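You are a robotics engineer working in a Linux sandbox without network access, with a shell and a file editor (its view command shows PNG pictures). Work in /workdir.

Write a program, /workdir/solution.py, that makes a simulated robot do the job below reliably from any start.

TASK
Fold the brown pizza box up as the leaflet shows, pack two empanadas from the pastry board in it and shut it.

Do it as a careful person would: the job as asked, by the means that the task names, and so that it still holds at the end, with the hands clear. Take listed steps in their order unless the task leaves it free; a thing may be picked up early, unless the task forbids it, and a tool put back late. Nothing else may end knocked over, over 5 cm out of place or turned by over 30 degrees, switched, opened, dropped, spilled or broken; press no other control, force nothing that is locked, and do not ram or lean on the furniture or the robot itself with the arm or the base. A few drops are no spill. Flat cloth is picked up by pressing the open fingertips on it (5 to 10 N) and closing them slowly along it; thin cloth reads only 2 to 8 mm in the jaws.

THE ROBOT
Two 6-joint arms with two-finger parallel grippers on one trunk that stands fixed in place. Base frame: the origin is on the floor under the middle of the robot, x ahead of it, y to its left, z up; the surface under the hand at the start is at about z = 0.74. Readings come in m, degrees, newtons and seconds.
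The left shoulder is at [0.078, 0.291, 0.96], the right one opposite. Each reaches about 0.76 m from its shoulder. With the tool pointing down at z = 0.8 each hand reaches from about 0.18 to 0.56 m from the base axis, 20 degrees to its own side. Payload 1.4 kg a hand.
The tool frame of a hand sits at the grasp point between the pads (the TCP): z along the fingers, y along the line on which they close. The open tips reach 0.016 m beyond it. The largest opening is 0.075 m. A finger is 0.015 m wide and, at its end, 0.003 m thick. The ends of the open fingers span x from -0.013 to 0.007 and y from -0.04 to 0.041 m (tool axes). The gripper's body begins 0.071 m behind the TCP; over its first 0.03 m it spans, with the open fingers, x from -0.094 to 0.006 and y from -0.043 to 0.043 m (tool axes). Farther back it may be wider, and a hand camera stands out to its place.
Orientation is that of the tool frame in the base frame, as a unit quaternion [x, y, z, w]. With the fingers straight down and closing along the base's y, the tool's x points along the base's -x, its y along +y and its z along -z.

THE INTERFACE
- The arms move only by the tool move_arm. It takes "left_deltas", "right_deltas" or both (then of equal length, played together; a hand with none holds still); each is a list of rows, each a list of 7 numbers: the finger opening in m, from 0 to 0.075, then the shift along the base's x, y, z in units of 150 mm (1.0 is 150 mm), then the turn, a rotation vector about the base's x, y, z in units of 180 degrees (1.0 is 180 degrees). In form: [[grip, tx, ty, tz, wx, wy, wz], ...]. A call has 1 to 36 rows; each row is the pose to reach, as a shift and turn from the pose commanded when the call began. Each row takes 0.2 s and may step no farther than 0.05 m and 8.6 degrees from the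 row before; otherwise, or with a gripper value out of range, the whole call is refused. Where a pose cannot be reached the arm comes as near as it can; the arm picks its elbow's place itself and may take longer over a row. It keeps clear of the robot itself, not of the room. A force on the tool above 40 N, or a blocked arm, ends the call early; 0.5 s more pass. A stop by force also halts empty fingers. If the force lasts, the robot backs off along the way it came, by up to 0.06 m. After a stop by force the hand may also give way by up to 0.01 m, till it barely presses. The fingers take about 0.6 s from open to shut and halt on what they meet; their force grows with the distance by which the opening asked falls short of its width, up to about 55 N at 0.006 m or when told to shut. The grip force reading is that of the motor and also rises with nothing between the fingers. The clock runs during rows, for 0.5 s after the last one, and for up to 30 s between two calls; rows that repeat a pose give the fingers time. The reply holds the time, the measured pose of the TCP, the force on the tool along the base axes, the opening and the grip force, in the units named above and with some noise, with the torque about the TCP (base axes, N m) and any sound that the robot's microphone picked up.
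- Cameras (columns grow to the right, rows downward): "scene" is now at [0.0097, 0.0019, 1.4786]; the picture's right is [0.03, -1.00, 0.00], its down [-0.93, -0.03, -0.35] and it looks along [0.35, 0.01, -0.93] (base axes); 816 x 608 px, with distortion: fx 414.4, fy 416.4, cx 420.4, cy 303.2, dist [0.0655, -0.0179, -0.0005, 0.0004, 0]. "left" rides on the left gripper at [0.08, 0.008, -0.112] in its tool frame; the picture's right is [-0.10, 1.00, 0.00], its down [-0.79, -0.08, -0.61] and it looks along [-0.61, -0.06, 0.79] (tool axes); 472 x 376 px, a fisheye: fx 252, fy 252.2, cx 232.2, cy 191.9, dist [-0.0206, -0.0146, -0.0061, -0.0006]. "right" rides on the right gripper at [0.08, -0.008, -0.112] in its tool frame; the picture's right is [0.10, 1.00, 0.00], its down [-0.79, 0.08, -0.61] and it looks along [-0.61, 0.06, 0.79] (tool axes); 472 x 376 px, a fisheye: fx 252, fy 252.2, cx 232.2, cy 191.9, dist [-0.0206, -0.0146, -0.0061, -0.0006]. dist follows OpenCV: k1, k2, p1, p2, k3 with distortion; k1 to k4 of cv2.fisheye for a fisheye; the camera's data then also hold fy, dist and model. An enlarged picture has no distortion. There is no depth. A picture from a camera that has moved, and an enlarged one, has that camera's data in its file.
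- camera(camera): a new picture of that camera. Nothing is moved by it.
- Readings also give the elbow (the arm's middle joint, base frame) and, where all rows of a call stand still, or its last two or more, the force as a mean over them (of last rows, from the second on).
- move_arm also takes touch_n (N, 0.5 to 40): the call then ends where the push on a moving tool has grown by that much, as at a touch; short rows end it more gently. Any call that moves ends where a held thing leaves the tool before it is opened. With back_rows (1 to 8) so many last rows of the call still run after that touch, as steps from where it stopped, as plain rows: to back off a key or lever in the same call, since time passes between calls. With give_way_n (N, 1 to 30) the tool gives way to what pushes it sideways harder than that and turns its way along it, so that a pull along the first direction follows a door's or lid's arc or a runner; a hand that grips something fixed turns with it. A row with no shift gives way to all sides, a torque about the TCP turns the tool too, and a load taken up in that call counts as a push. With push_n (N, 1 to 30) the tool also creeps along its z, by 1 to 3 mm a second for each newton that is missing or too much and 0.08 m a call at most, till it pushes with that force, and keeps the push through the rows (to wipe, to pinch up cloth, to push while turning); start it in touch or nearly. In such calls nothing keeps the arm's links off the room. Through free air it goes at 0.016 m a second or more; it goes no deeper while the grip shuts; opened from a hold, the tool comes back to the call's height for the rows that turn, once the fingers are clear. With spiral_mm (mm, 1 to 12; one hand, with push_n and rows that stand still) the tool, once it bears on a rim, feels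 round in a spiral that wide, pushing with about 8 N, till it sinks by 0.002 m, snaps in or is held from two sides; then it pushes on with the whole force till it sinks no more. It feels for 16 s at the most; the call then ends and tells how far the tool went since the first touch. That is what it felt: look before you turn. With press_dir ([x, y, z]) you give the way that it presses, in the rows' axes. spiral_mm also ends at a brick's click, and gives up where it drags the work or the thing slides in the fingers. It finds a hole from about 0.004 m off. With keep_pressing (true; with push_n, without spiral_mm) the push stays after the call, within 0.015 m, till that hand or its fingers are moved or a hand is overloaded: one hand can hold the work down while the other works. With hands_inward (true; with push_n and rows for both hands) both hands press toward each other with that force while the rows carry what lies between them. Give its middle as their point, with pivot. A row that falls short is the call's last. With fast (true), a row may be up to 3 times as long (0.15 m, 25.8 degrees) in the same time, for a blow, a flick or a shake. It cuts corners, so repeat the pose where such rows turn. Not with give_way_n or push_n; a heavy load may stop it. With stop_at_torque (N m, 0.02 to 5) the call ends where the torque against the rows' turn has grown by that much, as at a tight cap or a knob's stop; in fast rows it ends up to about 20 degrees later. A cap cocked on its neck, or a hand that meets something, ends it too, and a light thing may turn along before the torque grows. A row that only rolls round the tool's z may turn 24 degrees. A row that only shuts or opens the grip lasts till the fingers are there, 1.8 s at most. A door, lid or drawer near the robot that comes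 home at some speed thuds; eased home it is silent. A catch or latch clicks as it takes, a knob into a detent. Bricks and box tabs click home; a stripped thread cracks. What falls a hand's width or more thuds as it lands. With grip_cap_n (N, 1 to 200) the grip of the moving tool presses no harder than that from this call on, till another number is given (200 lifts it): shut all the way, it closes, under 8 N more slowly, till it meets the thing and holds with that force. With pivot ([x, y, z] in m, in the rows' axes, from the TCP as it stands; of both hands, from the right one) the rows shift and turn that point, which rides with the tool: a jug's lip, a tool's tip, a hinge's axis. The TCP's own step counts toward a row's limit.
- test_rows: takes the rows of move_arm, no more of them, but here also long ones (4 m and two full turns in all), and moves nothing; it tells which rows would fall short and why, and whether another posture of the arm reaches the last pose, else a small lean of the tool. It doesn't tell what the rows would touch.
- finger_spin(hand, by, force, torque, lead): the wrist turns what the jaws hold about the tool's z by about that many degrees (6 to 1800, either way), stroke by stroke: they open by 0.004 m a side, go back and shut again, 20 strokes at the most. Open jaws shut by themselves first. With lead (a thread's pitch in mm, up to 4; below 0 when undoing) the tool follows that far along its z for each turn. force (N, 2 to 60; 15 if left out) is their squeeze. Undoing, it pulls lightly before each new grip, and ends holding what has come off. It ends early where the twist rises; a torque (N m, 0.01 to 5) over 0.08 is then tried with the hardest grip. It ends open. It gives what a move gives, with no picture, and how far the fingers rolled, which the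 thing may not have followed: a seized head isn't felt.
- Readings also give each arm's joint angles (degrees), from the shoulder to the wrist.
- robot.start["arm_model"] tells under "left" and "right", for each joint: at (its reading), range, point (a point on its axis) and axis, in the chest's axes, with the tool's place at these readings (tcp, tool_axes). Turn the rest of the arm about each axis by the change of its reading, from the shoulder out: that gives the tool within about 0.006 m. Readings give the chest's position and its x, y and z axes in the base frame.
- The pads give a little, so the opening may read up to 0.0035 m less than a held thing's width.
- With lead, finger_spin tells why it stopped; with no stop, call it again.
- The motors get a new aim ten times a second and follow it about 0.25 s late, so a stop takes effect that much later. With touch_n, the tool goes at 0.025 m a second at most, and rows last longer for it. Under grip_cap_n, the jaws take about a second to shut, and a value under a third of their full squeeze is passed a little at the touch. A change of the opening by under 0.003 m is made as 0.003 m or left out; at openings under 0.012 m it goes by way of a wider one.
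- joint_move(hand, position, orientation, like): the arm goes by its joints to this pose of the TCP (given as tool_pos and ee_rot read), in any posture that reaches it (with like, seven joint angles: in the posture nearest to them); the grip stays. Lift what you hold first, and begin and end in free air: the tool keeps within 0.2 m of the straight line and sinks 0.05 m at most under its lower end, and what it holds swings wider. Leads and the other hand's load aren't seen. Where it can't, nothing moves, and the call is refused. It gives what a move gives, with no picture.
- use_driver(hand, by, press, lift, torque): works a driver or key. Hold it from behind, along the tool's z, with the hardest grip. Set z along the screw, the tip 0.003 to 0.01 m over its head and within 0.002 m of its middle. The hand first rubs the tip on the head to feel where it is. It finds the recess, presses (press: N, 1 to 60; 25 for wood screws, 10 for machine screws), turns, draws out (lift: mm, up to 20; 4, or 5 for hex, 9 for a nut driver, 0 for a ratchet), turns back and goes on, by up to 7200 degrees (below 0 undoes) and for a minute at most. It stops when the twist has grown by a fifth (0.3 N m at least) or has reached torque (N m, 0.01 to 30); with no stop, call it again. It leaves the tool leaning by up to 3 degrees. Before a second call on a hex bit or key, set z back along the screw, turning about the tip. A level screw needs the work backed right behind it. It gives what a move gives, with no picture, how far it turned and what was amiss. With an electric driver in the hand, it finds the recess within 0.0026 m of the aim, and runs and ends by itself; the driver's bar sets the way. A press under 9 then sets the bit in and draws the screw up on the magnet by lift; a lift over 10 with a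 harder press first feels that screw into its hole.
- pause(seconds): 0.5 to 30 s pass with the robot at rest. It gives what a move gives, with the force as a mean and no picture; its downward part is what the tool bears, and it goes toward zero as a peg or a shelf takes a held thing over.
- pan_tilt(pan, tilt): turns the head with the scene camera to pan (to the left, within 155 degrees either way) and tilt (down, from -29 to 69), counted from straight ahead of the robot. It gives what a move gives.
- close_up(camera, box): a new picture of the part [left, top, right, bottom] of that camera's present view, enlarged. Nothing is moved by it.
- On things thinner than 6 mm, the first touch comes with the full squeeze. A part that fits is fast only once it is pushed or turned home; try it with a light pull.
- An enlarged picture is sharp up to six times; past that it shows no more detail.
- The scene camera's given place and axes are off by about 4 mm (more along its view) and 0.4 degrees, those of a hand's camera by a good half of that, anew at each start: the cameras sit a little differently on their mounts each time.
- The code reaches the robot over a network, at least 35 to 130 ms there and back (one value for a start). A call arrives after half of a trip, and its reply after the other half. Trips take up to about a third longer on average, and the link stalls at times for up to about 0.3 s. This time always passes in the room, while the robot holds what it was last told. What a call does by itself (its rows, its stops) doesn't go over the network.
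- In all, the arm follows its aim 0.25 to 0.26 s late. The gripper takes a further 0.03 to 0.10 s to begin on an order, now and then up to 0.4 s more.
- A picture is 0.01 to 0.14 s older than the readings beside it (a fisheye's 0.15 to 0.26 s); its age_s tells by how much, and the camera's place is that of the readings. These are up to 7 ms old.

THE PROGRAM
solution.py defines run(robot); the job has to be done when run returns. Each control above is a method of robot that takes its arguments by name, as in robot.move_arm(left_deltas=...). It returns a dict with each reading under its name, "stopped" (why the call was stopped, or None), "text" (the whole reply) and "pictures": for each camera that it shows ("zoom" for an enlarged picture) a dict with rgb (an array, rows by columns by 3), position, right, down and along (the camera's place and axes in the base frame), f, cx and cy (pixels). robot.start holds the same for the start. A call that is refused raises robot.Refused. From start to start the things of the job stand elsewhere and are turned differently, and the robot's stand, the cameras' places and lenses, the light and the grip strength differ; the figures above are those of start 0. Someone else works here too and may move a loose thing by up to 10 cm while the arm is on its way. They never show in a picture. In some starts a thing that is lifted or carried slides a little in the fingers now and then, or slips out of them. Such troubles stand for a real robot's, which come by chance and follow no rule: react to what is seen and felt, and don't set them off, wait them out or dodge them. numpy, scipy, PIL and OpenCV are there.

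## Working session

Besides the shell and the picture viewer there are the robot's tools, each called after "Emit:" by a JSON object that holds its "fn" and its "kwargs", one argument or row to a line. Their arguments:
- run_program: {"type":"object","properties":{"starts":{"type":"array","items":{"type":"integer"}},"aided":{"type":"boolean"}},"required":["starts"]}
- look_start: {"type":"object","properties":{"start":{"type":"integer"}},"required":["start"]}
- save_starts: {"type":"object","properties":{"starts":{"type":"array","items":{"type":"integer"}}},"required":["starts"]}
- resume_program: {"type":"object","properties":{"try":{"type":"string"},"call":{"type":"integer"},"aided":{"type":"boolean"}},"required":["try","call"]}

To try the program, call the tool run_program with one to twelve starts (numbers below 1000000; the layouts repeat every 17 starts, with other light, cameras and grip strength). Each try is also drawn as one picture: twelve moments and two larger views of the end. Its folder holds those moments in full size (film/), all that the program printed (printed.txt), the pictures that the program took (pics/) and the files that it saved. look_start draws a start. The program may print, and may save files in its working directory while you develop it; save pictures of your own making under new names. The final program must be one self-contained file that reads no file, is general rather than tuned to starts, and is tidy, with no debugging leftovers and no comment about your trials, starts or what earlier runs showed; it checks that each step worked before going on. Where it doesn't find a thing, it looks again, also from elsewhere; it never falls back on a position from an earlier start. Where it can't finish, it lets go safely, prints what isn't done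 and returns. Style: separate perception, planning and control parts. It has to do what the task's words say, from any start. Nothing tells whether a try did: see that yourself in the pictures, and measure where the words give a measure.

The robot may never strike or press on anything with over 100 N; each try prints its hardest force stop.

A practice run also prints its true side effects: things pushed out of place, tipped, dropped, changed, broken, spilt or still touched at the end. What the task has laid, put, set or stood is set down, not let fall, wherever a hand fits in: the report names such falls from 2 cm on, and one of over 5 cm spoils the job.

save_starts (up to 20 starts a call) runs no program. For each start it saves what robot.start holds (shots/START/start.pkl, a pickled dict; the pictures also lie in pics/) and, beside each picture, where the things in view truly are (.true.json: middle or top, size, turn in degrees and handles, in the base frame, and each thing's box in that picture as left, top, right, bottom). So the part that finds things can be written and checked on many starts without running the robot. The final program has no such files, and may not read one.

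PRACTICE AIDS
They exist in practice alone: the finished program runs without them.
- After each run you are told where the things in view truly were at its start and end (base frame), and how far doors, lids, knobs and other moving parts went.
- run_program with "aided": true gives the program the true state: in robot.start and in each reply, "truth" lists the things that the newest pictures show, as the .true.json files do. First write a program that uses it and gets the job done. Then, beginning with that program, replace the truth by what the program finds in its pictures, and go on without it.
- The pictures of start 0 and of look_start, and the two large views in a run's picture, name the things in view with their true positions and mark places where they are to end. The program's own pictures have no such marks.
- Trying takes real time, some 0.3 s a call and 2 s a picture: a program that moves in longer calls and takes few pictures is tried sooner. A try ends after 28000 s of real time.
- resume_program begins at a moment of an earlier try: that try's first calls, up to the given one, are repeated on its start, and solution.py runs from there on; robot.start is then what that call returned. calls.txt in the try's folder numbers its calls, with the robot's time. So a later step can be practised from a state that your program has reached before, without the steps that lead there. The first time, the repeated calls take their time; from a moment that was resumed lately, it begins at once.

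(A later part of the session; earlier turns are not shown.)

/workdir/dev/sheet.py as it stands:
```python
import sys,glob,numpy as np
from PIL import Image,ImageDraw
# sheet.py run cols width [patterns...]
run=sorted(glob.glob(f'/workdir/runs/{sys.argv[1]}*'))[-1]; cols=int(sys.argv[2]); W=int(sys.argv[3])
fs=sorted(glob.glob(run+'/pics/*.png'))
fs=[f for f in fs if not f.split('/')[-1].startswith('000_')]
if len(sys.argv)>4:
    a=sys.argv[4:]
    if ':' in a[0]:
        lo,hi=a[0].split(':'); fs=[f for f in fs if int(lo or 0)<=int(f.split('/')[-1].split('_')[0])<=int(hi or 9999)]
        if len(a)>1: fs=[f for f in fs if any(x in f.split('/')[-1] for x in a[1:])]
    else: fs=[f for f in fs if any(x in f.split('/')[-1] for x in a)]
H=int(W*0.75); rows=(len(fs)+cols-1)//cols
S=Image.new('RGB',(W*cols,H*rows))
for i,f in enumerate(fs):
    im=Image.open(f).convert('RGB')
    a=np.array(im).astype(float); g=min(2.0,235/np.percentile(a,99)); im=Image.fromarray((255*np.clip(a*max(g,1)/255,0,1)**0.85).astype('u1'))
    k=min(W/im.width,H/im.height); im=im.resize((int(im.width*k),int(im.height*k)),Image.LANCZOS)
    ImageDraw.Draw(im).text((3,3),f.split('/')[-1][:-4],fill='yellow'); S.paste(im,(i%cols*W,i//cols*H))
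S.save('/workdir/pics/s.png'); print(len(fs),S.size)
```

```bash
cd /workdir; cat dev/mk.sh; cat dev/lib1.py
```

```text
#!/bin/bash
cd /workdir; cat dev/lib1.py dev/clear.py dev/flat.py dev/cal1.py dev/prim.py "$@" > solution.py
import numpy as np, pickle, cv2, time
from scipy.spatial.transform import Rotation as Rot
from scipy.optimize import least_squares
np.set_printoptions(precision=1, suppress=True, linewidth=170)
_LOG = []
def log(*a):
    with open('log.txt', 'a') as f: print(*a, file=f)
DOWN = np.diag([-1., 1., -1.]); MM = 1e-3; TABLE = 0.740; CARD = 0.003
J6 = [0, 1, 3, 4, 5, 6]
def rodr(a, t):
    K = np.array([[0, -a[2], a[1]], [a[2], 0, -a[0]], [-a[1], a[0], 0]]); return np.eye(3)+np.sin(t)*K+(1-np.cos(t))*(K@K)
def rot(axis, deg):
    a = np.asarray({'x': (1, 0, 0), 'y': (0, 1, 0), 'z': (0, 0, 1)}[axis] if isinstance(axis, str) else axis, float)
    return rodr(a/np.linalg.norm(a), np.radians(deg))
def rvec(R): return Rot.from_matrix(R).as_rotvec()
def rexp(v):
    n = np.linalg.norm(v); return np.eye(3) if n < 1e-12 else rodr(v/n, n)
def project(c, P):
    d = np.asarray(P)-np.asarray(c['position']); x = d@np.asarray(c['right']); y = d@np.asarray(c['down']); z = d@np.asarray(c['along'])
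    m = c.get('model')
    if m == 'fisheye':
        r = np.hypot(x, y)+1e-12; t = np.minimum(np.arctan2(r, z), 1.35); k = c['dist']; td = t*(1+k[0]*t**2+k[1]*t**4+k[2]*t**6+k[3]*t**8); a, b = x/r*td, y/r*td
    else:
        a, b = x/z, y/z
        if m == 'radial':
            k = c['dist']; r2 = a*a+b*b; f = 1+k[0]*r2+k[1]*r2**2+k[4]*r2**3
            a, b = a*f+2*k[2]*a*b+k[3]*(r2+2*a*a), b*f+k[2]*(r2+2*b*b)+2*k[3]*a*b
    return c['cx']+c['f']*a, c['cy']+c.get('fy', c['f'])*b
class Kin:
    def __init__(s, start, name):
        m = start['arm_model'][name]; o = np.array(start['chest position']); A = np.array(start['chest axes']).T
        s.at = np.radians(np.array(m['at'])[J6]); s.lim = np.radians(np.array(m['range'])[J6])
        s.pt = np.array(m['point'])[J6]@A.T+o; ax = np.array(m['axis'])[J6]@A.T; s.ax = ax/np.linalg.norm(ax, axis=1)[:, None]
        s.p0 = A@np.array(m['tcp'])+o; s.R0 = Rot.from_matrix(A@np.array(m['tool_axes']).T).as_matrix()
    def fk(s, q, full=False):
        R = np.eye(3); t = np.zeros(3); P = []; A = []
        for i in range(6):
            P.append(R@s.pt[i]+t); A.append(R@s.ax[i])
            Q = rodr(s.ax[i], q[i]-s.at[i]); t = t+R@(s.pt[i]-Q@s.pt[i]); R = R@Q
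        p = R@s.p0+t; R = R@s.R0
        if not full: return p, R
        P = np.array(P); A = np.array(A)
        return p, R, np.vstack([np.cross(A, p-P).T, A.T]), P
    def ik(s, p, R, q=None, lim=None):
        q = (s.at if q is None else q).copy(); lim = s.lim if lim is None else lim
        for it in range(80):
            p1, R1, J, _ = s.fk(q, True); e = np.r_[p-p1, 0.2*rvec(R@R1.T)]; J[3:] *= 0.2
            if np.linalg.norm(e) < 3e-5: return q, True
            d = np.linalg.solve(J.T@J+2e-5*np.eye(6), J.T@e); d *= min(1, 0.3/np.abs(d).max())
            q1 = np.clip(q+d, lim[:, 0], lim[:, 1])
            if np.abs(q1-q).max() < 1e-5: break
            q = q1
        return q, False
LAG = np.radians([.42, .9, 1.0, .9, .95, .95]); SAG = np.radians([0, .1, .15, .1, 0, 0]); PLAY = np.radians([.2, .05, .05, .25, .25, .7])
STIFF = np.array([80, 80, 80, 10, 10, 10.])
class Unreachable(Exception): pass
class Arm:
    W = np.zeros(6); ff = np.zeros(6)
    def __init__(s, name, r):
        s.name = name; s.kin = Kin(r, name); s.off = np.zeros(6); s.mount = np.zeros(3); s.side = np.zeros(6); s.read(r)
        s.cp, s.cR, s.g = s.p.copy(), s.R.copy(), min(0.075, s.open); s.qd = s.q.copy(); s.obs = []; s.extra = np.zeros((2, 6))
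    def read(s, r):
        n = s.name
        s.p = np.array(r[n+'_tool_pos']); s.R = Rot.from_quat(r[n+'_ee_rot']).as_matrix()
        s.tq = np.array(r[n+'_wrist_torque']); s.f = np.array(r.get(n+'_mean force', r[n+'_contact_force'])); s.open = r[n+'_opening']; s.gf = r[n+'_grip_force']
        s.q = s.kin.ik(s.p, s.R, np.radians(np.array(r[n+'_joint angles'])[J6]), s.kin.lim+[-.2, .2])[0]
    def link(s): return s.q+s.off-PLAY*s.side
    def pose(s): return s.kin.fk(s.link())
    def force(s, r):
        p, R, J, _ = s.kin.fk(s.link(), True); Jt = J[:3]+np.cross(J[3:].T, R@r).T
        return np.linalg.lstsq(Jt.T/STIFF[:, None], s.qd+s.ff-s.link(), rcond=None)[0]
    def goal(s): return s.kin.fk(s.qd)
    def solve(s, p, R, q):
        q, ok = s.kin.ik(p, R, q, s.kin.lim+s.off[:, None]+np.radians([2.5, -2.5]))
        if not ok: raise Unreachable(f'{s.name} {p*1000} {np.degrees(q)}')
        return q
    def path(s, wps, v, w):
        out = []; (p, R), g, q, W = s.goal(), s.g, s.qd, s.W
        for i, wp in enumerate(wps):
            wp = list(wp)+[None]*(5-len(wp)); W1 = wp[4] if wp[4] is not None else W if wp[0] is None else np.zeros(6)
            p1 = p if wp[0] is None else np.asarray(wp[0], float); R1 = R if wp[1] is None else wp[1]; g1 = g if wp[2] is None else wp[2]
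            rv = rvec(R1@R.T)
            n = wp[3] or max(1, int(np.ceil(max(np.linalg.norm(p1-p)/(v*0.2), np.degrees(np.linalg.norm(rv))/(w*0.2))-1e-6)))
            ts = np.arange(1, n+1)/n
            if i == len(wps)-1 and not wp[3] and max(np.linalg.norm(p1-p)/0.008, np.linalg.norm(rv)/0.03) > n: ts = np.r_[ts[:-1], 1-np.array([.45, .12, 0])/n]
            for t in ts:
                q = s.solve(p+(p1-p)*t, rexp(rv*t)@R, q); out.append((q, g+(g1-g)*t if g1 > -0.5 and g > -0.5 else g1, W+(W1-W)*t))
            p, R, g, W = p1, R1, g1, W1
        return out
    def commands(s, path):
        out = []
        for q, g, W in path:
            ff = s.kin.fk(q, True)[2].T@W/STIFF
            s.side = np.clip(s.side+(q-s.qd)/np.radians(0.05), -1, 1); s.qd = q; s.g = g; s.W = W; s.ff = ff
            s.qc = q+ff-s.off+(s.lag(q)+PLAY)*s.side-SAG
            out.append((*s.kin.fk(s.qc), float(np.clip(g, 0, 0.075))))
        return out
    def load(s, q):
        p, R, J, P = s.kin.fk(q, True)
        pts = np.array([(P[1]+P[2])/2, P[2], (P[2]+P[3])/2, P[3], P[4], p+R@[-0.04, 0, -0.11]]); m = np.array([1.0, 0.5, 0.6, 0.4, 0.4, 0.9]); first = np.array([1, 1, 2, 2, 3, 5])
        return np.array([9.8*(m*(first >= i))@(np.cross(pts-P[i], [0, 0, -1.])@J[3:, i]) for i in range(6)])
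    def lag(s, q):
        ex = np.where(s.side > 0, s.extra[0], s.extra[1])
        return np.radians([.42, 0, 0, .6, .9, .95]+np.array([0, .17, .19, .5, .5, 0])*np.abs(s.load(q)))+ex
    def rows(s, cmds):
        rows = [[g]+((p-s.cp)/0.15).tolist()+(rvec(R@s.cR.T)/np.pi).tolist() for p, R, g in cmds]
        s.cp, s.cR = cmds[-1][:2]
        return rows
class Bot:
    def __init__(s, robot):
        s.r = robot; s.h = {n: Arm(n, robot.start) for n in ('left', 'right')}; s.n = 0; s.last = robot.start
        s.scene = {k: v for k, v in robot.start['pictures']['scene'].items() if k != 'rgb'}
    def __getstate__(s): return {k: v for k, v in s.__dict__.items() if k not in ('r', 'last')}
    def call(s, name, **k):
        k.pop('_', None)
        r = getattr(s.r, name)(**k); s.n += 1; s.last = r
        if 'left_tool_pos' in r:
            for h in s.h.values(): h.read(r)
        for t in r.get('truth', []):
            if t['name'] == 'brown pizza box': s.tbox = t
        return r
    def move(s, left=None, right=None, v=0.15, w=25, **opt):
        ps = {n: s.h[n].path(x, v, w) for n, x in (('left', left), ('right', right)) if x is not None}
        r = s.play(ps, **opt); s.save(str(s.n), False); return r
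    def play(s, ps, **opt):
        N = max(len(x) for x in ps.values())
        for x in ps.values(): x += [x[-1]]*(N-len(x))
        if 'DRY' in globals():
            cl = min((clearance(*[arm_points(h.kin, *(ps[n][i][:2] if n in ps else (h.qd, h.g))) for n, h in s.h.items()]), i) for i in range(N))
            if cl[0] < 0.02: print('call', s.n+1, 'clear %.0f row %d/%d' % (cl[0]*1000, cl[1], N))
        raw = {n: [(s.h[n].cp, s.h[n].cR, s.h[n].g)]+s.h[n].commands(x) for n, x in ps.items()}; cs = {n: [] for n in ps}
        for i in range(N):
            m = max(int(max(np.linalg.norm(x[i+1][0]-x[i][0])/0.048, np.degrees(np.linalg.norm(rvec(x[i+1][1]@x[i][1].T)))/8.3))+1 for x in raw.values())
            for n, x in raw.items():
                (p0, R0, g0), (p1, R1, g1) = x[i], x[i+1]
                cs[n] += [(p0+(p1-p0)*k/m, rexp(rvec(R1@R0.T)*k/m)@R0, g1) for k in range(1, m+1)]
        for a in range(0, len(cs[n]), 36):
            r = s.call('move_arm', **{n+'_deltas': s.h[n].rows(x[a:a+36]) for n, x in cs.items()}, **opt)
            if r['stopped'] or 'short' in r['text']:
                log('STOP', r['stopped'], [l for l in r['text'].split('\n') if 'short' in l])
                raise RuntimeError('stop')
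                for n in ps:
                    h = s.h[n]; h.cp, h.cR = h.p.copy(), h.R.copy(); h.qd = h.link()
                return r
        for n in ps:
            h = s.h[n]
            with open('k.txt', 'a') as f: print(*np.r_[h.q-h.qc, h.kin.fk(h.q, True)[2].T@np.r_[h.f, h.tq]].round(4), file=f)
        for l in r['text'].split('\n'):
            if l.split(':')[0].split('_')[0].split(' ')[0] not in ('clock', 'left', 'right', 'chest', 'head', 'stops'): log('TEXT', l)
        return r
    def settle(s, name, tol=1.2, n=3):
        h = s.h[name]
        for it in range(n):
            e = h.qd-h.link(); (p, R), (pg, Rg) = h.pose(), h.goal()
            if it == 0:
                with open('fr.txt', 'a') as f: print(name, *np.r_[h.load(h.qd), h.side, np.degrees(h.lag(h.qd)+e*h.side)].round(3), file=f)
            if np.linalg.norm(p-pg) < tol*MM and np.linalg.norm(rvec(R@Rg.T)) < 0.012: break
            for j in range(6):
                if abs(e[j]) < np.radians([.08, .08, .1, .15, .15, .3][j]): continue
                if abs(h.side[j]) == 1: h.extra[int(h.side[j] < 0), j] = np.clip(h.extra[int(h.side[j] < 0), j]+0.8*e[j]*h.side[j], -0.012, 0.02)
                if e[j]*h.side[j] > 0 or abs(e[j]) > np.radians([.15, .15, .2, .3, .3, .6][j]): h.side[j] = np.sign(e[j])
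            s.play({name: [(h.qd, h.g, h.W)]*2})
    def zoom(s, P, half=70):
        u, v = project(s.scene, np.asarray(P, float)); hx, hy = half, half*608/816
        u = np.clip(u, hx, 816-hx); v = np.clip(v, hy, 608-hy)
        return s.call('close_up', camera='scene', box=[int(u-hx), int(v-hy), int(u+hx), int(v+hy)])['pictures']['zoom']
    def hzoom(s, name, P, half=45):
        h = s.h[name]; p, R = h.pose(); sg = 1 if name == 'left' else -1
        A = np.array([[-0.10*sg, 1, 0], [-0.79, -0.08*sg, -0.61], [-0.61, -0.06*sg, 0.79]])@R.T
        c = dict(position=p+R@[0.08, 0.008*sg, -0.112], right=A[0], down=A[1], along=A[2], model='fisheye', f=252, cx=232, cy=190, dist=[-.0206, -.0146, -.0061, 0])
        u, v = project(c, np.asarray(P, float)); hx, hy = half, half*376/472
        u = np.clip(u, hx, 472-hx); v = np.clip(v, hy, 376-hy)
        return s.call('close_up', camera=name, box=[int(u-hx), int(v-hy), int(u+hx), int(v+hy)])['pictures']['zoom']
    def look(s, cam):
        pic = s.call('camera', camera=cam)['pictures'][cam]
        if cam == 'scene': s.scene = {k: v for k, v in pic.items() if k != 'rgb'}
        return pic
    def angles(s):
        t = {x['name'].replace('brown pizza box', 'B').strip(): x for x in s.last.get('truth', [])}
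        return ' '.join(f"{''.join(w[0] for w in k[2:].split()).upper() if ' ' in k[2:] else k[2:]}={x['now']:.1f}" for k, x in sorted(t.items()) if 'now' in x and k[0] == 'B' and abs(x['now']) > 0.45) + (f" |{np.round(s.loc(np.array(t["B"]["centre"]))).astype(int)}{t["B"]["yaw"]:.0f},{t["B"]["tilt"]}" if 'B' in t else '')
    # box frame helpers (mm, z above the table)
    def W(s, u, v, z): return s.c+s.B@np.array([u, v, z])*MM
    def loc(s, P): return s.B.T@(P-s.c)/MM
    def aim(s, cam, lu=0, lv=0):
        t = np.hypot(lu, lv); return s.B@(rot((-lv, lu, 0), t) if t else np.eye(3))@rot('z', cam-180)@DOWN
    def at(s, uvz, R, g=0., finger=0, n=None, F=(0, 0, 0), cmd=None):
        F = s.B@np.asarray(F, float); r = R@tip(g, finger)
        return (s.W(*uvz)-r, R, g if cmd is None else cmd, n, np.r_[F, np.cross(r, F)])
    def rep(s, tag, name, finger=0):
        h = s.h[name]; p, R = h.pose(); pg, Rg = h.goal()
        log(f"{s.n} {tag} {name[0]} tip{s.loc(p+R@tip(h.open if finger else 0, finger))} goal{s.loc(pg+Rg@tip(h.g if h.g >= 0 else h.open, finger)).round().astype(int)} F{s.B.T@h.force(tip(h.open, finger))} o{h.open*1000:.0f}/{h.gf:.0f} {s.angles()}")
    def save(s, tag, say=True):
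        pickle.dump(s, open(f'ck_{tag}.pkl', 'wb')) if False else pickle.dump(dict(bot={k: v for k, v in s.__getstate__().items() if k != 'h'}, h={n: {k: (v if k != 'kin' else v.__dict__) for k, v in h.__dict__.items()} for n, h in s.h.items()}), open(f'ck_{tag}.pkl', 'wb'))
        if say: log('CHECKPOINT', tag, 'call', s.n)
    @staticmethod
    def load(robot, path):
        d = pickle.load(open(path, 'rb')); s = Bot.__new__(Bot); s.__dict__.update(d['bot']); s.r = robot; s.last = robot.start; s.h = {}
        for n, x in d['h'].items():
            h = s.h[n] = Arm.__new__(Arm); h.__dict__.update(x); h.kin = Kin.__new__(Kin); h.kin.__dict__.update(x['kin'])
        return s
def tip(g=0., finger=0): return np.array([0.0035, finger*g/2, 0.016])
```

```bash
cd /workdir; cat dev/prim.py; cat dev/plan.py; cat dev/e31.py
```

```text
def sync(b,cam='scene',P=(0,40,20)):
    if cam=='scene': pic=b.zoom(b.W(*P),95)
    else: pic=b.look(cam)
    T={t['name']:t for t in b.last['truth']}; t=b.tbox
    ax=[np.array(T[k]['pivot']) for k in ('brown pizza box front wall','brown pizza box back wall') if k in T]
    b.c=np.r_[t['centre'][:2],TABLE]; b.B=rot('z',t['yaw'])
    if len(ax)==2: d=ax[1]-ax[0]; b.B=rot('z',(t['yaw']+np.degrees(np.arctan2(-d[0],d[1])))/2)
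    log(b.n,'sync',b.c*1000,t['yaw'],b.angles()); return pic
def side_of(b,R,n): return 1 if R[:,1]@(b.B@np.r_[n[0],n[1],0])>0 else -1
def press(b,uv,R,N,z=3,top=70):
    return [b.at((*uv,top),R),b.at((*uv,z+8),R),b.at((*uv,z),R,n=2),b.at((*uv,z),R,n=3,F=(0,0,-N))]
def rise(b,name,dz=70):
    p,R=b.h[name].goal(); return [(p,R,None,2),(p+[0,0,dz*MM],R)]
def cs(d): return np.cos(np.radians(d)),np.sin(np.radians(d))
class Flap:
    def __init__(s,b,name,c,n,L,R): s.b,s.name,s.c,s.n,s.L,s.R=b,name,np.array(c,float),np.array(n,float),L,R; s.f=side_of(b,R,n)
    def tilt(s,t): return rot(s.b.B@np.cross(np.r_[s.n,0],[0,0,1]),t)@s.R
    def inner(s,a,z,t,g,n=None,N=0,cmd=None): return s.b.at((*(s.c-s.n*a),z),s.tilt(t),g*MM,-s.f,n,(0,0,-N),None if cmd is None else cmd*MM)
    def go(s,tag,wps,**k): s.b.move(**{s.name:wps},**k); s.b.rep(tag,s.name,-s.f)
    def face(s,a,ph,r):
        c,k=cs(ph); return np.array([a+r*c+1.5*k,r*k-1.5*c-1.5])
    def span(s,a,ph,t):
        c,k=cs(t); P=s.face(a,ph,np.linspace(0,s.L,90)); ok=P[1]*c-P[0]*k>0; ok[-1]=True
        return (P[0]*c+P[1]*k)[ok].max()
    def roll(s,a,ph,d):
        E=s.face(a,ph,s.L); return np.degrees(np.arctan2(E[1],E[0])-np.arcsin(min(1,d/np.hypot(*E))))
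    def angle(s,a,t,g):
        ph=np.arange(0,181.); return float(ph[np.argmin(np.abs(np.array([s.span(a,p,t) for p in ph])-g))])
    def opening(s): return s.b.h[s.name].open*1000+0.7
    def step(s,tag,wps,**k):
        b=s.b; b.move(**{s.name:wps},**k); h=b.h[s.name]; p,R=h.pose(); A,B=[b.loc(p+R@tip(h.open,f)) for f in (-s.f,s.f)]
        t=[x['now'] for x in b.last['truth'] if x['name']=='brown pizza box '+s.part and 'now' in x]; bx=b.loc(np.array(b.tbox['centre']))[:2]@s.n if hasattr(b,'tbox') else 0
        log(f"{b.n} {tag} A{(A[:2]-s.c)@s.n:.0f},{A[2]:.1f} B{(B[:2]-s.c)@s.n:.0f},{B[2]:.1f} o{h.open*1000:.0f}/{h.gf:.0f} ={t[0] if t else -1:.0f} bx{bx:.0f}")
        s.true=t[0] if t else -1; return (s.c-A[:2])@s.n
    def release(s,a,t,g,N=25):
        s.a=a; s.step('rel',[s.inner(a,3,t,min(75,g+25),3,N),s.inner(a,3,t*.6,75,2,N*.6),s.inner(a,9,t*.3,75,2)])
    def first(s,N=29,tmax=30,top=50):
        b,L=s.b,s.L; a=68-L; t0=-3
        transit(b,s.name,s.inner(a,70,0,75)); sync(b,s.name); b.move(**{s.name:[s.inner(a,10,t0,75)]}); b.settle(s.name)
        s.step('down',[s.inner(a,3,t0,75,2),s.inner(a,3,t0,75,3,N)])
        ar=s.step('shut',[s.inner(a,3,t0,75,1,N,-1000),s.inner(a,3,-1.8,68,7,N,-1000)],grip_cap_n=7)
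        a=s.opening()-L; s.c=s.c+s.n*(a-ar)
        while s.roll(a,top,0)>tmax: top-=1
        w=[s.inner(a,3,-1.8,a+L,2,N,-1000)]
        for ph in np.linspace(0,top,6)[1:]: t=s.roll(a,ph,0); g=s.span(a,ph,t); w.append(s.inner(a,3,t,g,1,N,-1000))
        s.step(f' {ph:.0f} t{t:.0f} g{g:.0f}',w,grip_cap_n=24)
        s.release(a,t,g,16); b.move(**{s.name:[s.inner(a,80,0,75)]},grip_cap_n=200)
def reach(b,name,wps,margin=5):
    h=b.h[name]; out=[]; p,R=wps[0][:2]; d=p-h.kin.pt[0]; az=np.arctan2(d[1],d[0])
    q=h.kin.at.copy(); lim=h.kin.lim+h.off[:,None]+np.radians([margin,-margin])
    for w in wps:
        q,ok=h.kin.ik(w[0],w[1],q,lim)
        if not ok: return None
        qc=q+h.kin.fk(q,True)[2].T@w[4]/STIFF
        if np.any(qc<lim[:,0]-0.03) or np.any(qc>lim[:,1]+0.03): return None
        out.append((arm_points(h.kin,q,max(0,w[2])),arm_points(h.kin,qc,max(0,w[2]))))
        if any(np.any((a[0][:,2]>0.88)&(a[0][:,0]<0.195)) for a in out[-1]): return None
    return out
def leans(cams,us,vs,cam0,u0=0,v0=0): return [(abs(c-cam0)/60+np.hypot(u-u0,v-v0)/20,c,u,v) for c in cams for u in us for v in vs if np.hypot(u,v)<=42]
def choose(b,work,hold,need=0.018):
    """work, hold: (hand, [(cost, key, waypoints)]); the cheapest pair whose arms keep clear of each other."""
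    cache={}
    def shapes(name,c):
        if id(c) not in cache: cache[id(c)]=reach(b,name,c[2])
        return cache[id(c)]
    best=(-1,None,None)
    for cost,w,k in sorted(((w[0]+k[0],w,k) for w in work[1] for k in hold[1]),key=lambda x:x[0]):
        A=shapes(work[0],w); B=A and shapes(hold[0],k)
        if not B: continue
        cl=1
        for a in A[::-1]:
            cl=min(cl,clearance(a[0],B[-1][0]),clearance(a[1],B[-1][1]))
            if cl<=best[0]: break
        if cl>best[0]: best=(cl,w[1],k[1])
        if cl>=need: break
    log('choose',f'{best[0]*1000:.0f}',best[1:],len(cache)); return best[1:]
def now(b,part):
    t=[x['now'] for x in b.last.get('truth',[]) if x['name']=='brown pizza box '+part and 'now' in x]; return t[0] if t else -1
class Sweep:
    def __init__(s,b,name,c,n,L,R,part): s.b,s.name,s.c,s.n,s.L,s.R,s.part=b,name,np.array(c,float),np.array(n,float),L,R,part
    def at(s,x,z,n=None,F=(0,0)): return s.b.at((*(s.c+s.n*x),z),s.R,0.,0,n,(*(s.n*F[0]),F[1]))
    def push(s,ph,radial,tang): c,k=cs(ph); return -radial*c-tang*k,-radial*k+tang*c
    def arc(s,ph,r,T,n=None): c,k=cs(ph); return s.at(r*c+3*k,2+r*k-2*c,n,s.push(ph-8,0,T))
    def keys(s): return [s.at(s.L+14,2),s.at(s.L,10,F=(-5,2)),s.arc(100,s.L*.72,4),s.arc(150,s.L*.72,5)]
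    def where(s):
        p,R=s.b.h[s.name].pose(); P=s.b.loc(p+R@tip()); return (P[:2]-s.c)@s.n,P[2]
    def go(s,tag,wps,**k):
        b=s.b; b.move(**{s.name:wps},**k); h=b.h[s.name]; x,z=s.where(); F=b.B.T@h.force(tip()); bx=b.loc(np.array(b.tbox['centre']))
        log(f"{b.n} {tag} {x:.0f},{z:.0f} F{F[:2]@s.n:.1f},{F[2]:.1f} ={now(b,s.part):.0f} bx{bx[0]:.0f},{bx[1]:.0f},{b.tbox['yaw']:.0f}"); return x,z
    def near(s): return [s.at(s.L+14,75),s.at(s.L+14,9)]
    def run(s,res=11,N=6,T=2.8,last=172,hold=5):
        L=s.L; r=0.72*L; d=L*cs(res)[1]
        s.go('down',[s.at(L+14,0,3,(0,-1)),s.at(L+3,0,3,(-2,-1)),s.at(L+3,0,3,(-N,0))])
        for phs in ((22,34),(46,58),(70,)):
            x,z=s.go(f'up{phs[-1]}',[s.at(L*cs(p)[0]+4,L*cs(p)[1]-d,2,s.push(p,N*min(1,(85-p)/45),T)) for p in phs])
        T=T/0.72; goal=75
        for i in range(10):
            ph=np.degrees(np.arccos(min(1,(x-4)/L)) if x>4 else np.arctan2(z-3,x-3))
            if i: T=np.clip(T+0.6*np.radians(goal-ph)*r*(0.17+0.33*cs(ph)[0]**2),1,8)
            if ph>last-18: break
            goal=min(ph+26,last-8); x,z=s.go(f' {ph:.0f}>{goal:.0f} T{T:.1f}',[s.arc(goal,r,T,3)])
        s.go('flat',[s.arc(last,r,T+1,3),(None,None,None,1)]); s.b.call('pause',seconds=hold)
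    def leave(s):
        L=s.L; r=.72*L; s.go('leave',[s.at(-r*.7,r*.8,2,(0,-1)),s.at(-r*.3,r,3),s.at(14,r,3),s.at(16,L+35)])
def joint_path(h,qs,g):
    out=[]; q0=h.qd
    for q in qs:
        (p0,R0),(p1,R1)=h.kin.fk(q0),h.kin.fk(q); n=int(max(np.linalg.norm(p1-p0)/0.036,np.abs(q-q0).max()/0.11))+1
        ts=np.arange(1,n+1)/n
        if q is qs[-1]: ts=np.r_[ts[:-1],1-np.array([.45,.12,0])/n]
        out+=[(q0+(q-q0)*t,g,np.zeros(6)) for t in ts]; q0=q
    return out
def lift(b,name,z=95):
    h=b.h[name]; p,R=h.goal(); dz=z*MM+TABLE-(p+R@tip())[2]
    if dz>0.004: b.move(**{name:[(p,R,None,2 if np.any(h.W) else 1),(p+[0,0,dz],R)]})
def transit(b,name,wp):
    h=b.h[name]; o=b.h['right' if name=='left' else 'left']; other=arm_points(o.kin,o.qd,max(0,o.g)); lift(b,name)
    q1=h.solve(wp[0],wp[1],h.kin.at); out=np.array([1 if name=='left' else -1,0,0,0,0,0])*0.45
    def up(q,dz): p,R=h.kin.fk(q); return h.kin.ik(p+[0,0,dz],R,q)[0]
    best=(-1,None)
    for via in ([],[up((h.qd+q1)/2,0.07)],[q1+out],[h.qd+out,q1+out],[up(h.qd+out,0.08),up(q1+out,0.08)]):
        path=joint_path(h,via+[q1],wp[2]); pts=[arm_points(h.kin,x[0],wp[2]) for x in path]
        cl=min(min(clearance(a,other),a[0][:,2].min()-TABLE-0.055) for a in pts)
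        if cl>best[0]: best=(cl,path)
        if cl>=min(0.02,clearance(pts[-1],other)-0.003,pts[-1][0][:,2].min()-TABLE-0.058): break
    b.play({name:best[1]})
def park(b,name): transit(b,name,(np.array([0.3,0.36 if name=='left' else -0.25,0.93]),DOWN,0.))
def station(b,work,hold,N,first):
    """Choose the two poses, put the holding hand down and bring the working hand over its start."""
    w,k=choose(b,work,hold); h=b.h[hold[0]]; P=press(b,k[:2],b.aim(*k[2:]),N,top=80)
    if np.linalg.norm(h.goal()[0]-P[-1][0])>0.002 or not np.any(h.W):
        lift(b,work[0]); park(b,work[0]); transit(b,hold[0],P[0]); b.move(**{hold[0]:P[1:]})
    transit(b,work[0],first(w)); return w
def holds(b,name,spots,N,cams=None):
    sg=1 if name=='left' else -1; cams=cams or ((90,135,180,240) if sg>0 else (120,180,230,270,320))
    return name,[(c0+i*0.3,(u,v,c,lu,lv),[b.at((u,v,3),b.aim(c,lu,lv),F=(0,0,-N))]) for i,(u,v) in enumerate(spots) for c0,c,lu,lv in leans(cams,(-20,0,15),(10*sg,25*sg),180-45*sg,-10,15*sg)]
def ear_path(b,su,sv,R,angles,r=38,z=24):
    out=[]
    for e in angles:
        c,k=cs(e); d=np.array([-su*k,sv*c]); t=np.array([-su*c,-sv*k]); P=np.array([81.5*su,73.5*sv])+r*d-5*t
        out.append(b.at((*P,z),R,0.,0,2,(*(t*(1.0 if e>0 else 0)),0)))
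    return out
def ear(b,su,sv,start=-22,last=168):
    name,other=('right','left') if sv<0 else ('left','right'); part=('right' if su>0 else 'left')+(' front ear' if sv<0 else ' back ear')
    W=[(c0,(c,lu,lv),ear_path(b,su,sv,b.aim(c,lu,lv),(start,90,last))) for c0,c,lu,lv in leans((90,115,135) if sv<0 else (230,250,270),(-15,0,10),(0,15*sv,28*sv),180+90*sv)]
    top=lambda w:ear_path(b,su,sv,b.aim(*w),(start,),z=85)[0]
    R=b.aim(*station(b,(name,W),holds(b,other,[(0,-sv*95)],20),20,top))
    b.move(**{name:[ear_path(b,su,sv,R,(start,))[0][:3]]}); b.settle(name,n=1)
    for A in (np.linspace(start,90,6)[1:],np.linspace(90,last,5)[1:]):
        b.move(**{name:ear_path(b,su,sv,R,A)}); log(b.n,part,A[-1],now(b,part),b.loc(b.h[name].pose()[0]+R@tip()))
    b.move(**{name:ear_path(b,su,sv,R,(140,110,80,60))+[ear_path(b,su,sv,R,(60,),z=85)[0][:3]]})
class Front:
    def __init__(s,b,R,name='right'): s.b,s.R,s.name=b,R,name; s.f=side_of(b,R,(0,1))
    def at(s,v,z,g,f,n=None,F=(0,0),t=0,cmd=None): return s.b.at((0,v,z),rot(s.b.B[:,0],t)@s.R,g*MM,f*s.f,n,(0,*F),cmd)
    def go(s,tag,wps,f=1,**k):
        b=s.b; b.move(**{s.name:wps},**k); h=b.h[s.name]; p,R=h.pose(); r=tip(h.open,f*s.f); P=b.loc(p+R@r); F=b.B.T@h.force(r)
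        log(f"{b.n} {tag} {P[1]:.0f},{P[2]:.0f} F{F[1]:.1f},{F[2]:.1f} o{h.open*1000:.0f}/{h.gf:.0f} ="+' '.join(f'{now(b,k):.0f}' for k in ('front wall','wall top','inner wall','left side','right side','left front ear','right front ear'))+(' '+b.last['text'].split('sound')[1][:40] if 'sound' in b.last['text'] else '')); return P[1:]
    def edge(s,ph,N,T,n=2,g=45,f=-1,t=7,d=0): c,k=cs(ph); return s.at(-76.5-91*c,91*k-d,g,f,n,(N*c+T*k,-N*k+T*c),t)
    def over(s,ps,g,T,n=2,r=31):
        c,k=cs(ps); c2,k2=cs(ps/2); return s.at(-76.5+6.6*k2+r*k-3*c,44.7+6.6*c2+r*c+2*k,g,1,n,(T*c,-T*k))
    def keys(s): return [s.at(-182,0,0,0),s.over(0,0,4),s.over(90,50,5),s.over(175,10,0)]
    def roll(s):
        s.b.move(**{s.name:[s.at(-182,9,0,0)]}); s.b.settle(s.name,n=1)
        s.go('down',[s.at(-182,0,0,0,3,(0,-1)),s.at(-171,0,0,0,3,(2,-1)),s.at(-171,0,0,0,3,(5,0))],0)
        s.go('in',[s.edge(p,N,1.2,2,0,0,0,6) for p,N in ((10,5),(18,5),(27,4))],0)
        s.go('up',[s.edge(p,N,1.6,2,0,0,0,d) for p,N,d in ((38,3,7),(50,2,9))],0)
        s.go('up',[s.edge(p,1,2,2,0,0,0,12) for p in (62,74,86)],0)
        for ps,g,T in ((20,0,3.5),(45,25,4),(70,50,4.5),(95,50,5),(120,46,5),(140,36,4),(160,24,2),(175,13,0)): s.go(f'ps{ps}',[s.over(ps,g,T,3)])
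def run(robot):
    b=Bot.load(robot,'/workdir/runs/035_start16/ck_147.pkl'); R=b.h['left'].goal()[1]; b.hzoom('left',b.W(-80,95,25),70); b.rep('at','left')
    for e in (0,22,45,67,90):
        b.move(left=ear_path(b,-1,1,R,(e,))); b.rep(f'e{e}','left')
        if e in (22,67): b.hzoom('left',b.W(-80,95,25),70)
```

Emit:
{"fn": "resume_program", "kwargs": {
  "try": "runs/035_start16",
  "call": 147,
  "aided": true
}}

```text
start 16: the program ran to its end; ended at 386 s after 8 calls; force stops 0; side effects: empanada box front is still touched; empanada box left back ear is still touched; picture: runs/038_start16/film.png
truly, at the start (base frame, m): brown pizza box middle [0.387, 0.152, 0.741], turned -6.0 degrees; empanada middle [0.333, -0.188, 0.769], turned 117.0 degrees; brown pizza box inside top [0.387, 0.153, 0.743], turned -6.0 degrees; empanada middle [0.41, -0.136, 0.769], turned 129.0 degrees; pastry board middle [0.372, -0.162, 0.747], turned 124.0 degrees; brown pizza box left side middle [0.285, 0.163, 0.741], turned to 0.0 degrees (shut 90.0, open 0.0); brown pizza box left front ear middle [0.274, 0.063, 0.741], turned to -0.0 degrees (shut 90.0, open 0.0); brown pizza box front wall middle [0.377, 0.054, 0.741], turned to -0.0 degrees (shut 90.0, open 0.0); brown pizza box wall top middle [0.374, 0.029, 0.741], turned to -0.0 degrees (shut 90.0, open 0.0); brown pizza box inner wall middle [0.372, 0.005, 0.741], turned to 0.0 degrees (shut 90.0, open 0.0); brown pizza box left back ear middle [0.295, 0.26, 0.741], turned to 0.0 degrees (shut 90.0, open 0.0); brown pizza box back wall middle [0.398, 0.249, 0.741], turned to -0.0 degrees (shut 90.0, open 0.0); brown pizza box right side middle [0.49, 0.141, 0.741], turned to 0.0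 degrees (shut 90.0, open 0.0); brown pizza box right front ear middle [0.479, 0.041, 0.741], turned to -0.0 degrees (shut 90.0, open 0.0); brown pizza box right back ear middle [0.5, 0.238, 0.741], turned to 0.0 degrees (shut 90.0, open 0.0); brown pizza box left lid wing middle [0.315, 0.354, 0.741], turned to 0.0 degrees (shut 90.0, open 0.0)
truly, at the end (base frame, m): brown pizza box middle [0.389, 0.151, 0.742], turned -7.0 degrees; empanada middle [0.333, -0.188, 0.769], turned 117.0 degrees; brown pizza box inside top [0.389, 0.153, 0.743], turned -7.0 degrees; empanada middle [0.41, -0.136, 0.769], turned 129.0 degrees; brown pizza box front wall middle [0.378, 0.053, 0.741], turned to 0.2 degrees (shut 90.0, open 0.0); brown pizza box left back ear middle [0.342, 0.23, 0.762], turned to 90.9 degrees (shut 90.0, open 0.0); brown pizza box wall top middle [0.375, 0.029, 0.742], turned to 1.4 degrees (shut 90.0, open 0.0); brown pizza box inner wall middle [0.372, 0.004, 0.742], turned to -0.4 degrees (shut 90.0, open 0.0); brown pizza box back wall middle [0.401, 0.249, 0.742], turned to -0.9 degrees (shut 90.0, open 0.0); brown pizza box left front ear middle [0.297, 0.061, 0.763], turned to -0.7 degrees (shut 90.0, open 0.0); brown pizza box right front ear middle [0.465, 0.041, 0.762], turned to -1.1 degrees (shut 90.0, open 0.0); brown pizza box left side middle [0.309, 0.16, 0.763], turned to 92.3 degrees (shut 90.0, open 0.0); brown pizza box right back ear middle [0.462, 0.219, 0.77], turned to 83.5 degrees (shut 90.0, open 0.0); brown pizza box right side middle [0.477, 0.141, 0.762], turned to 72.5 degrees (shut 90.0, open 0.0); brown pizza box lid middle [0.411, 0.341, 0.741], turned to 0.7 degrees (shut 90.0, open 0.0); brown pizza box left lid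 wing middle [0.319, 0.355, 0.742], turned to 0.1 degrees (shut 90.0, open 0.0)
truly, parts that move: brown pizza box left side turns from 90 (shut) to 0 (open) degrees: 0 at the start, 0 to 141 on the way, 92.3 at the end; brown pizza box left front ear turns from 90 (shut) to 0 (open) degrees: -0 at the start, -13.9 to 0.1 on the way, -0.7 at the end; brown pizza box front wall turns from 90 (shut) to 0 (open) degrees: -0 at the start, -0 to 0.6 on the way, 0.2 at the end; brown pizza box wall top turns from 90 (shut) to 0 (open) degrees: -0 at the start, -0 to 7.8 on the way, 1.4 at the end; brown pizza box inner wall turns from 90 (shut) to 0 (open) degrees: 0 at the start, -0.5 to 7.5 on the way, -0.4 at the end; brown pizza box left back ear turns from 90 (shut) to 0 (open) degrees: 0 at the start, -13.8 to 90.9 on the way, 90.9 at the end; brown pizza box back wall turns from 90 (shut) to 0 (open) degrees: -0 at the start, -2.4 to -0 on the way, -0.9 at the end; brown pizza box right side turns from 90 (shut) to 0 (open) degrees: 0 at the start, 0 to 136 on the way, 72.5 at the end
```

```bash
cd /workdir; cat runs/038_start16/log.txt; python3 dev/sheet.py 038 3 500 zoom; tail -25 runs/035_start16/log.txt | head -5; grep -n "ear" runs/035_start16/log.txt | head -20
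```

```text
148 at l tip[-98.2 106.9  25.4] goal[-100  107   24] F[ 0.1 -0.3 -1.4] o0/38 LBE=-0.7 LFE=-0.7 LS=84.0 RBE=83.5 RFE=-1.1 RS=72.5 WT=1.4 |[0 0 2]-7,0
149 e0 l tip[-85.8 111.1  24.8] goal[-87 112  24] F[ 0.1 -0.1 -0.7] o0/38 LBE=7.4 LFE=-0.7 LS=84.8 RBE=83.5 RFE=-1.1 RS=72.5 WT=1.4 |[0 0 2]-7,0
150 e22 l tip[-71.4 109.4  24.8] goal[-72 111  24] F[ 1.1 -0.2 -0.7] o0/37 BW=-0.5 LBE=22.1 LFE=-0.7 LS=94.5 RBE=83.5 RFE=-1.1 RS=72.5 WT=1.4 |[0 0 2]-7,0
152 e45 l tip[-61.9 103.9  24.6] goal[-58 104  24] F[ 1.2 -0.7 -1.2] o0/37 BW=-1.9 FW=0.5 LBE=39.2 LFE=-0.7 LS=95.5 lid=1.1 RBE=83.5 RFE=-1.1 RS=72.5 WT=1.4 |[0 0 2]-7,1
153 e67 l tip[-54.1  93.3  25.3] goal[-48  93  24] F[ 1.2 -1.4 -2. ] o0/37 BW=-2.4 FW=0.6 LBE=63.7 LFE=-0.7 LS=93.5 lid=1.6 RBE=83.5 RFE=-1.1 RS=72.5 WT=1.4 |[0 0 2]-7,1
155 e90 l tip[-49.8  78.8  23.9] goal[-44  78  24] F[ 1.  -1.4 -1.1] o0/38 BW=-0.9 LBE=90.8 LFE=-0.7 LS=92.3 lid=0.7 RBE=83.5 RFE=-1.1 RS=72.5 WT=1.4 |[0 0 2]-7,0
3 (1500, 375)
choose 35 ((115, 10, -15), (0, 95, 135, -20, 10)) 14
160 right front ear 90.0 94.7 [ 44.  -77.4  25.2]
161 right front ear 162.0 162.4 [ 71.8 -36.8  24.5]
choose 54 ((135, 10, 0), (0, 95, 135, 0, 10)) 14
171 left front ear 90.0 17.8 [ -75.9 -109.3   27.1]
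62:138 right back ear 90.0 91.1 [45.7 78.2 24.8]
63:139 right back ear 162.0 162.5 [71.2 40.6 24.3]
65:149 left back ear 90.0 25.2 [-67.5  95.9  22.1]
66:150 left back ear 162.0 10.1 [-80.8  42.9  20.3]
68:160 right front ear 90.0 94.7 [ 44.  -77.4  25.2]
69:161 right front ear 162.0 162.4 [ 71.8 -36.8  24.5]
71:171 left front ear 90.0 17.8 [ -75.9 -109.3   27.1]
72:172 left front ear 162.0 156.4 [-66.1 -36.9  26.3]
73:CHECKPOINT ears call 173
```

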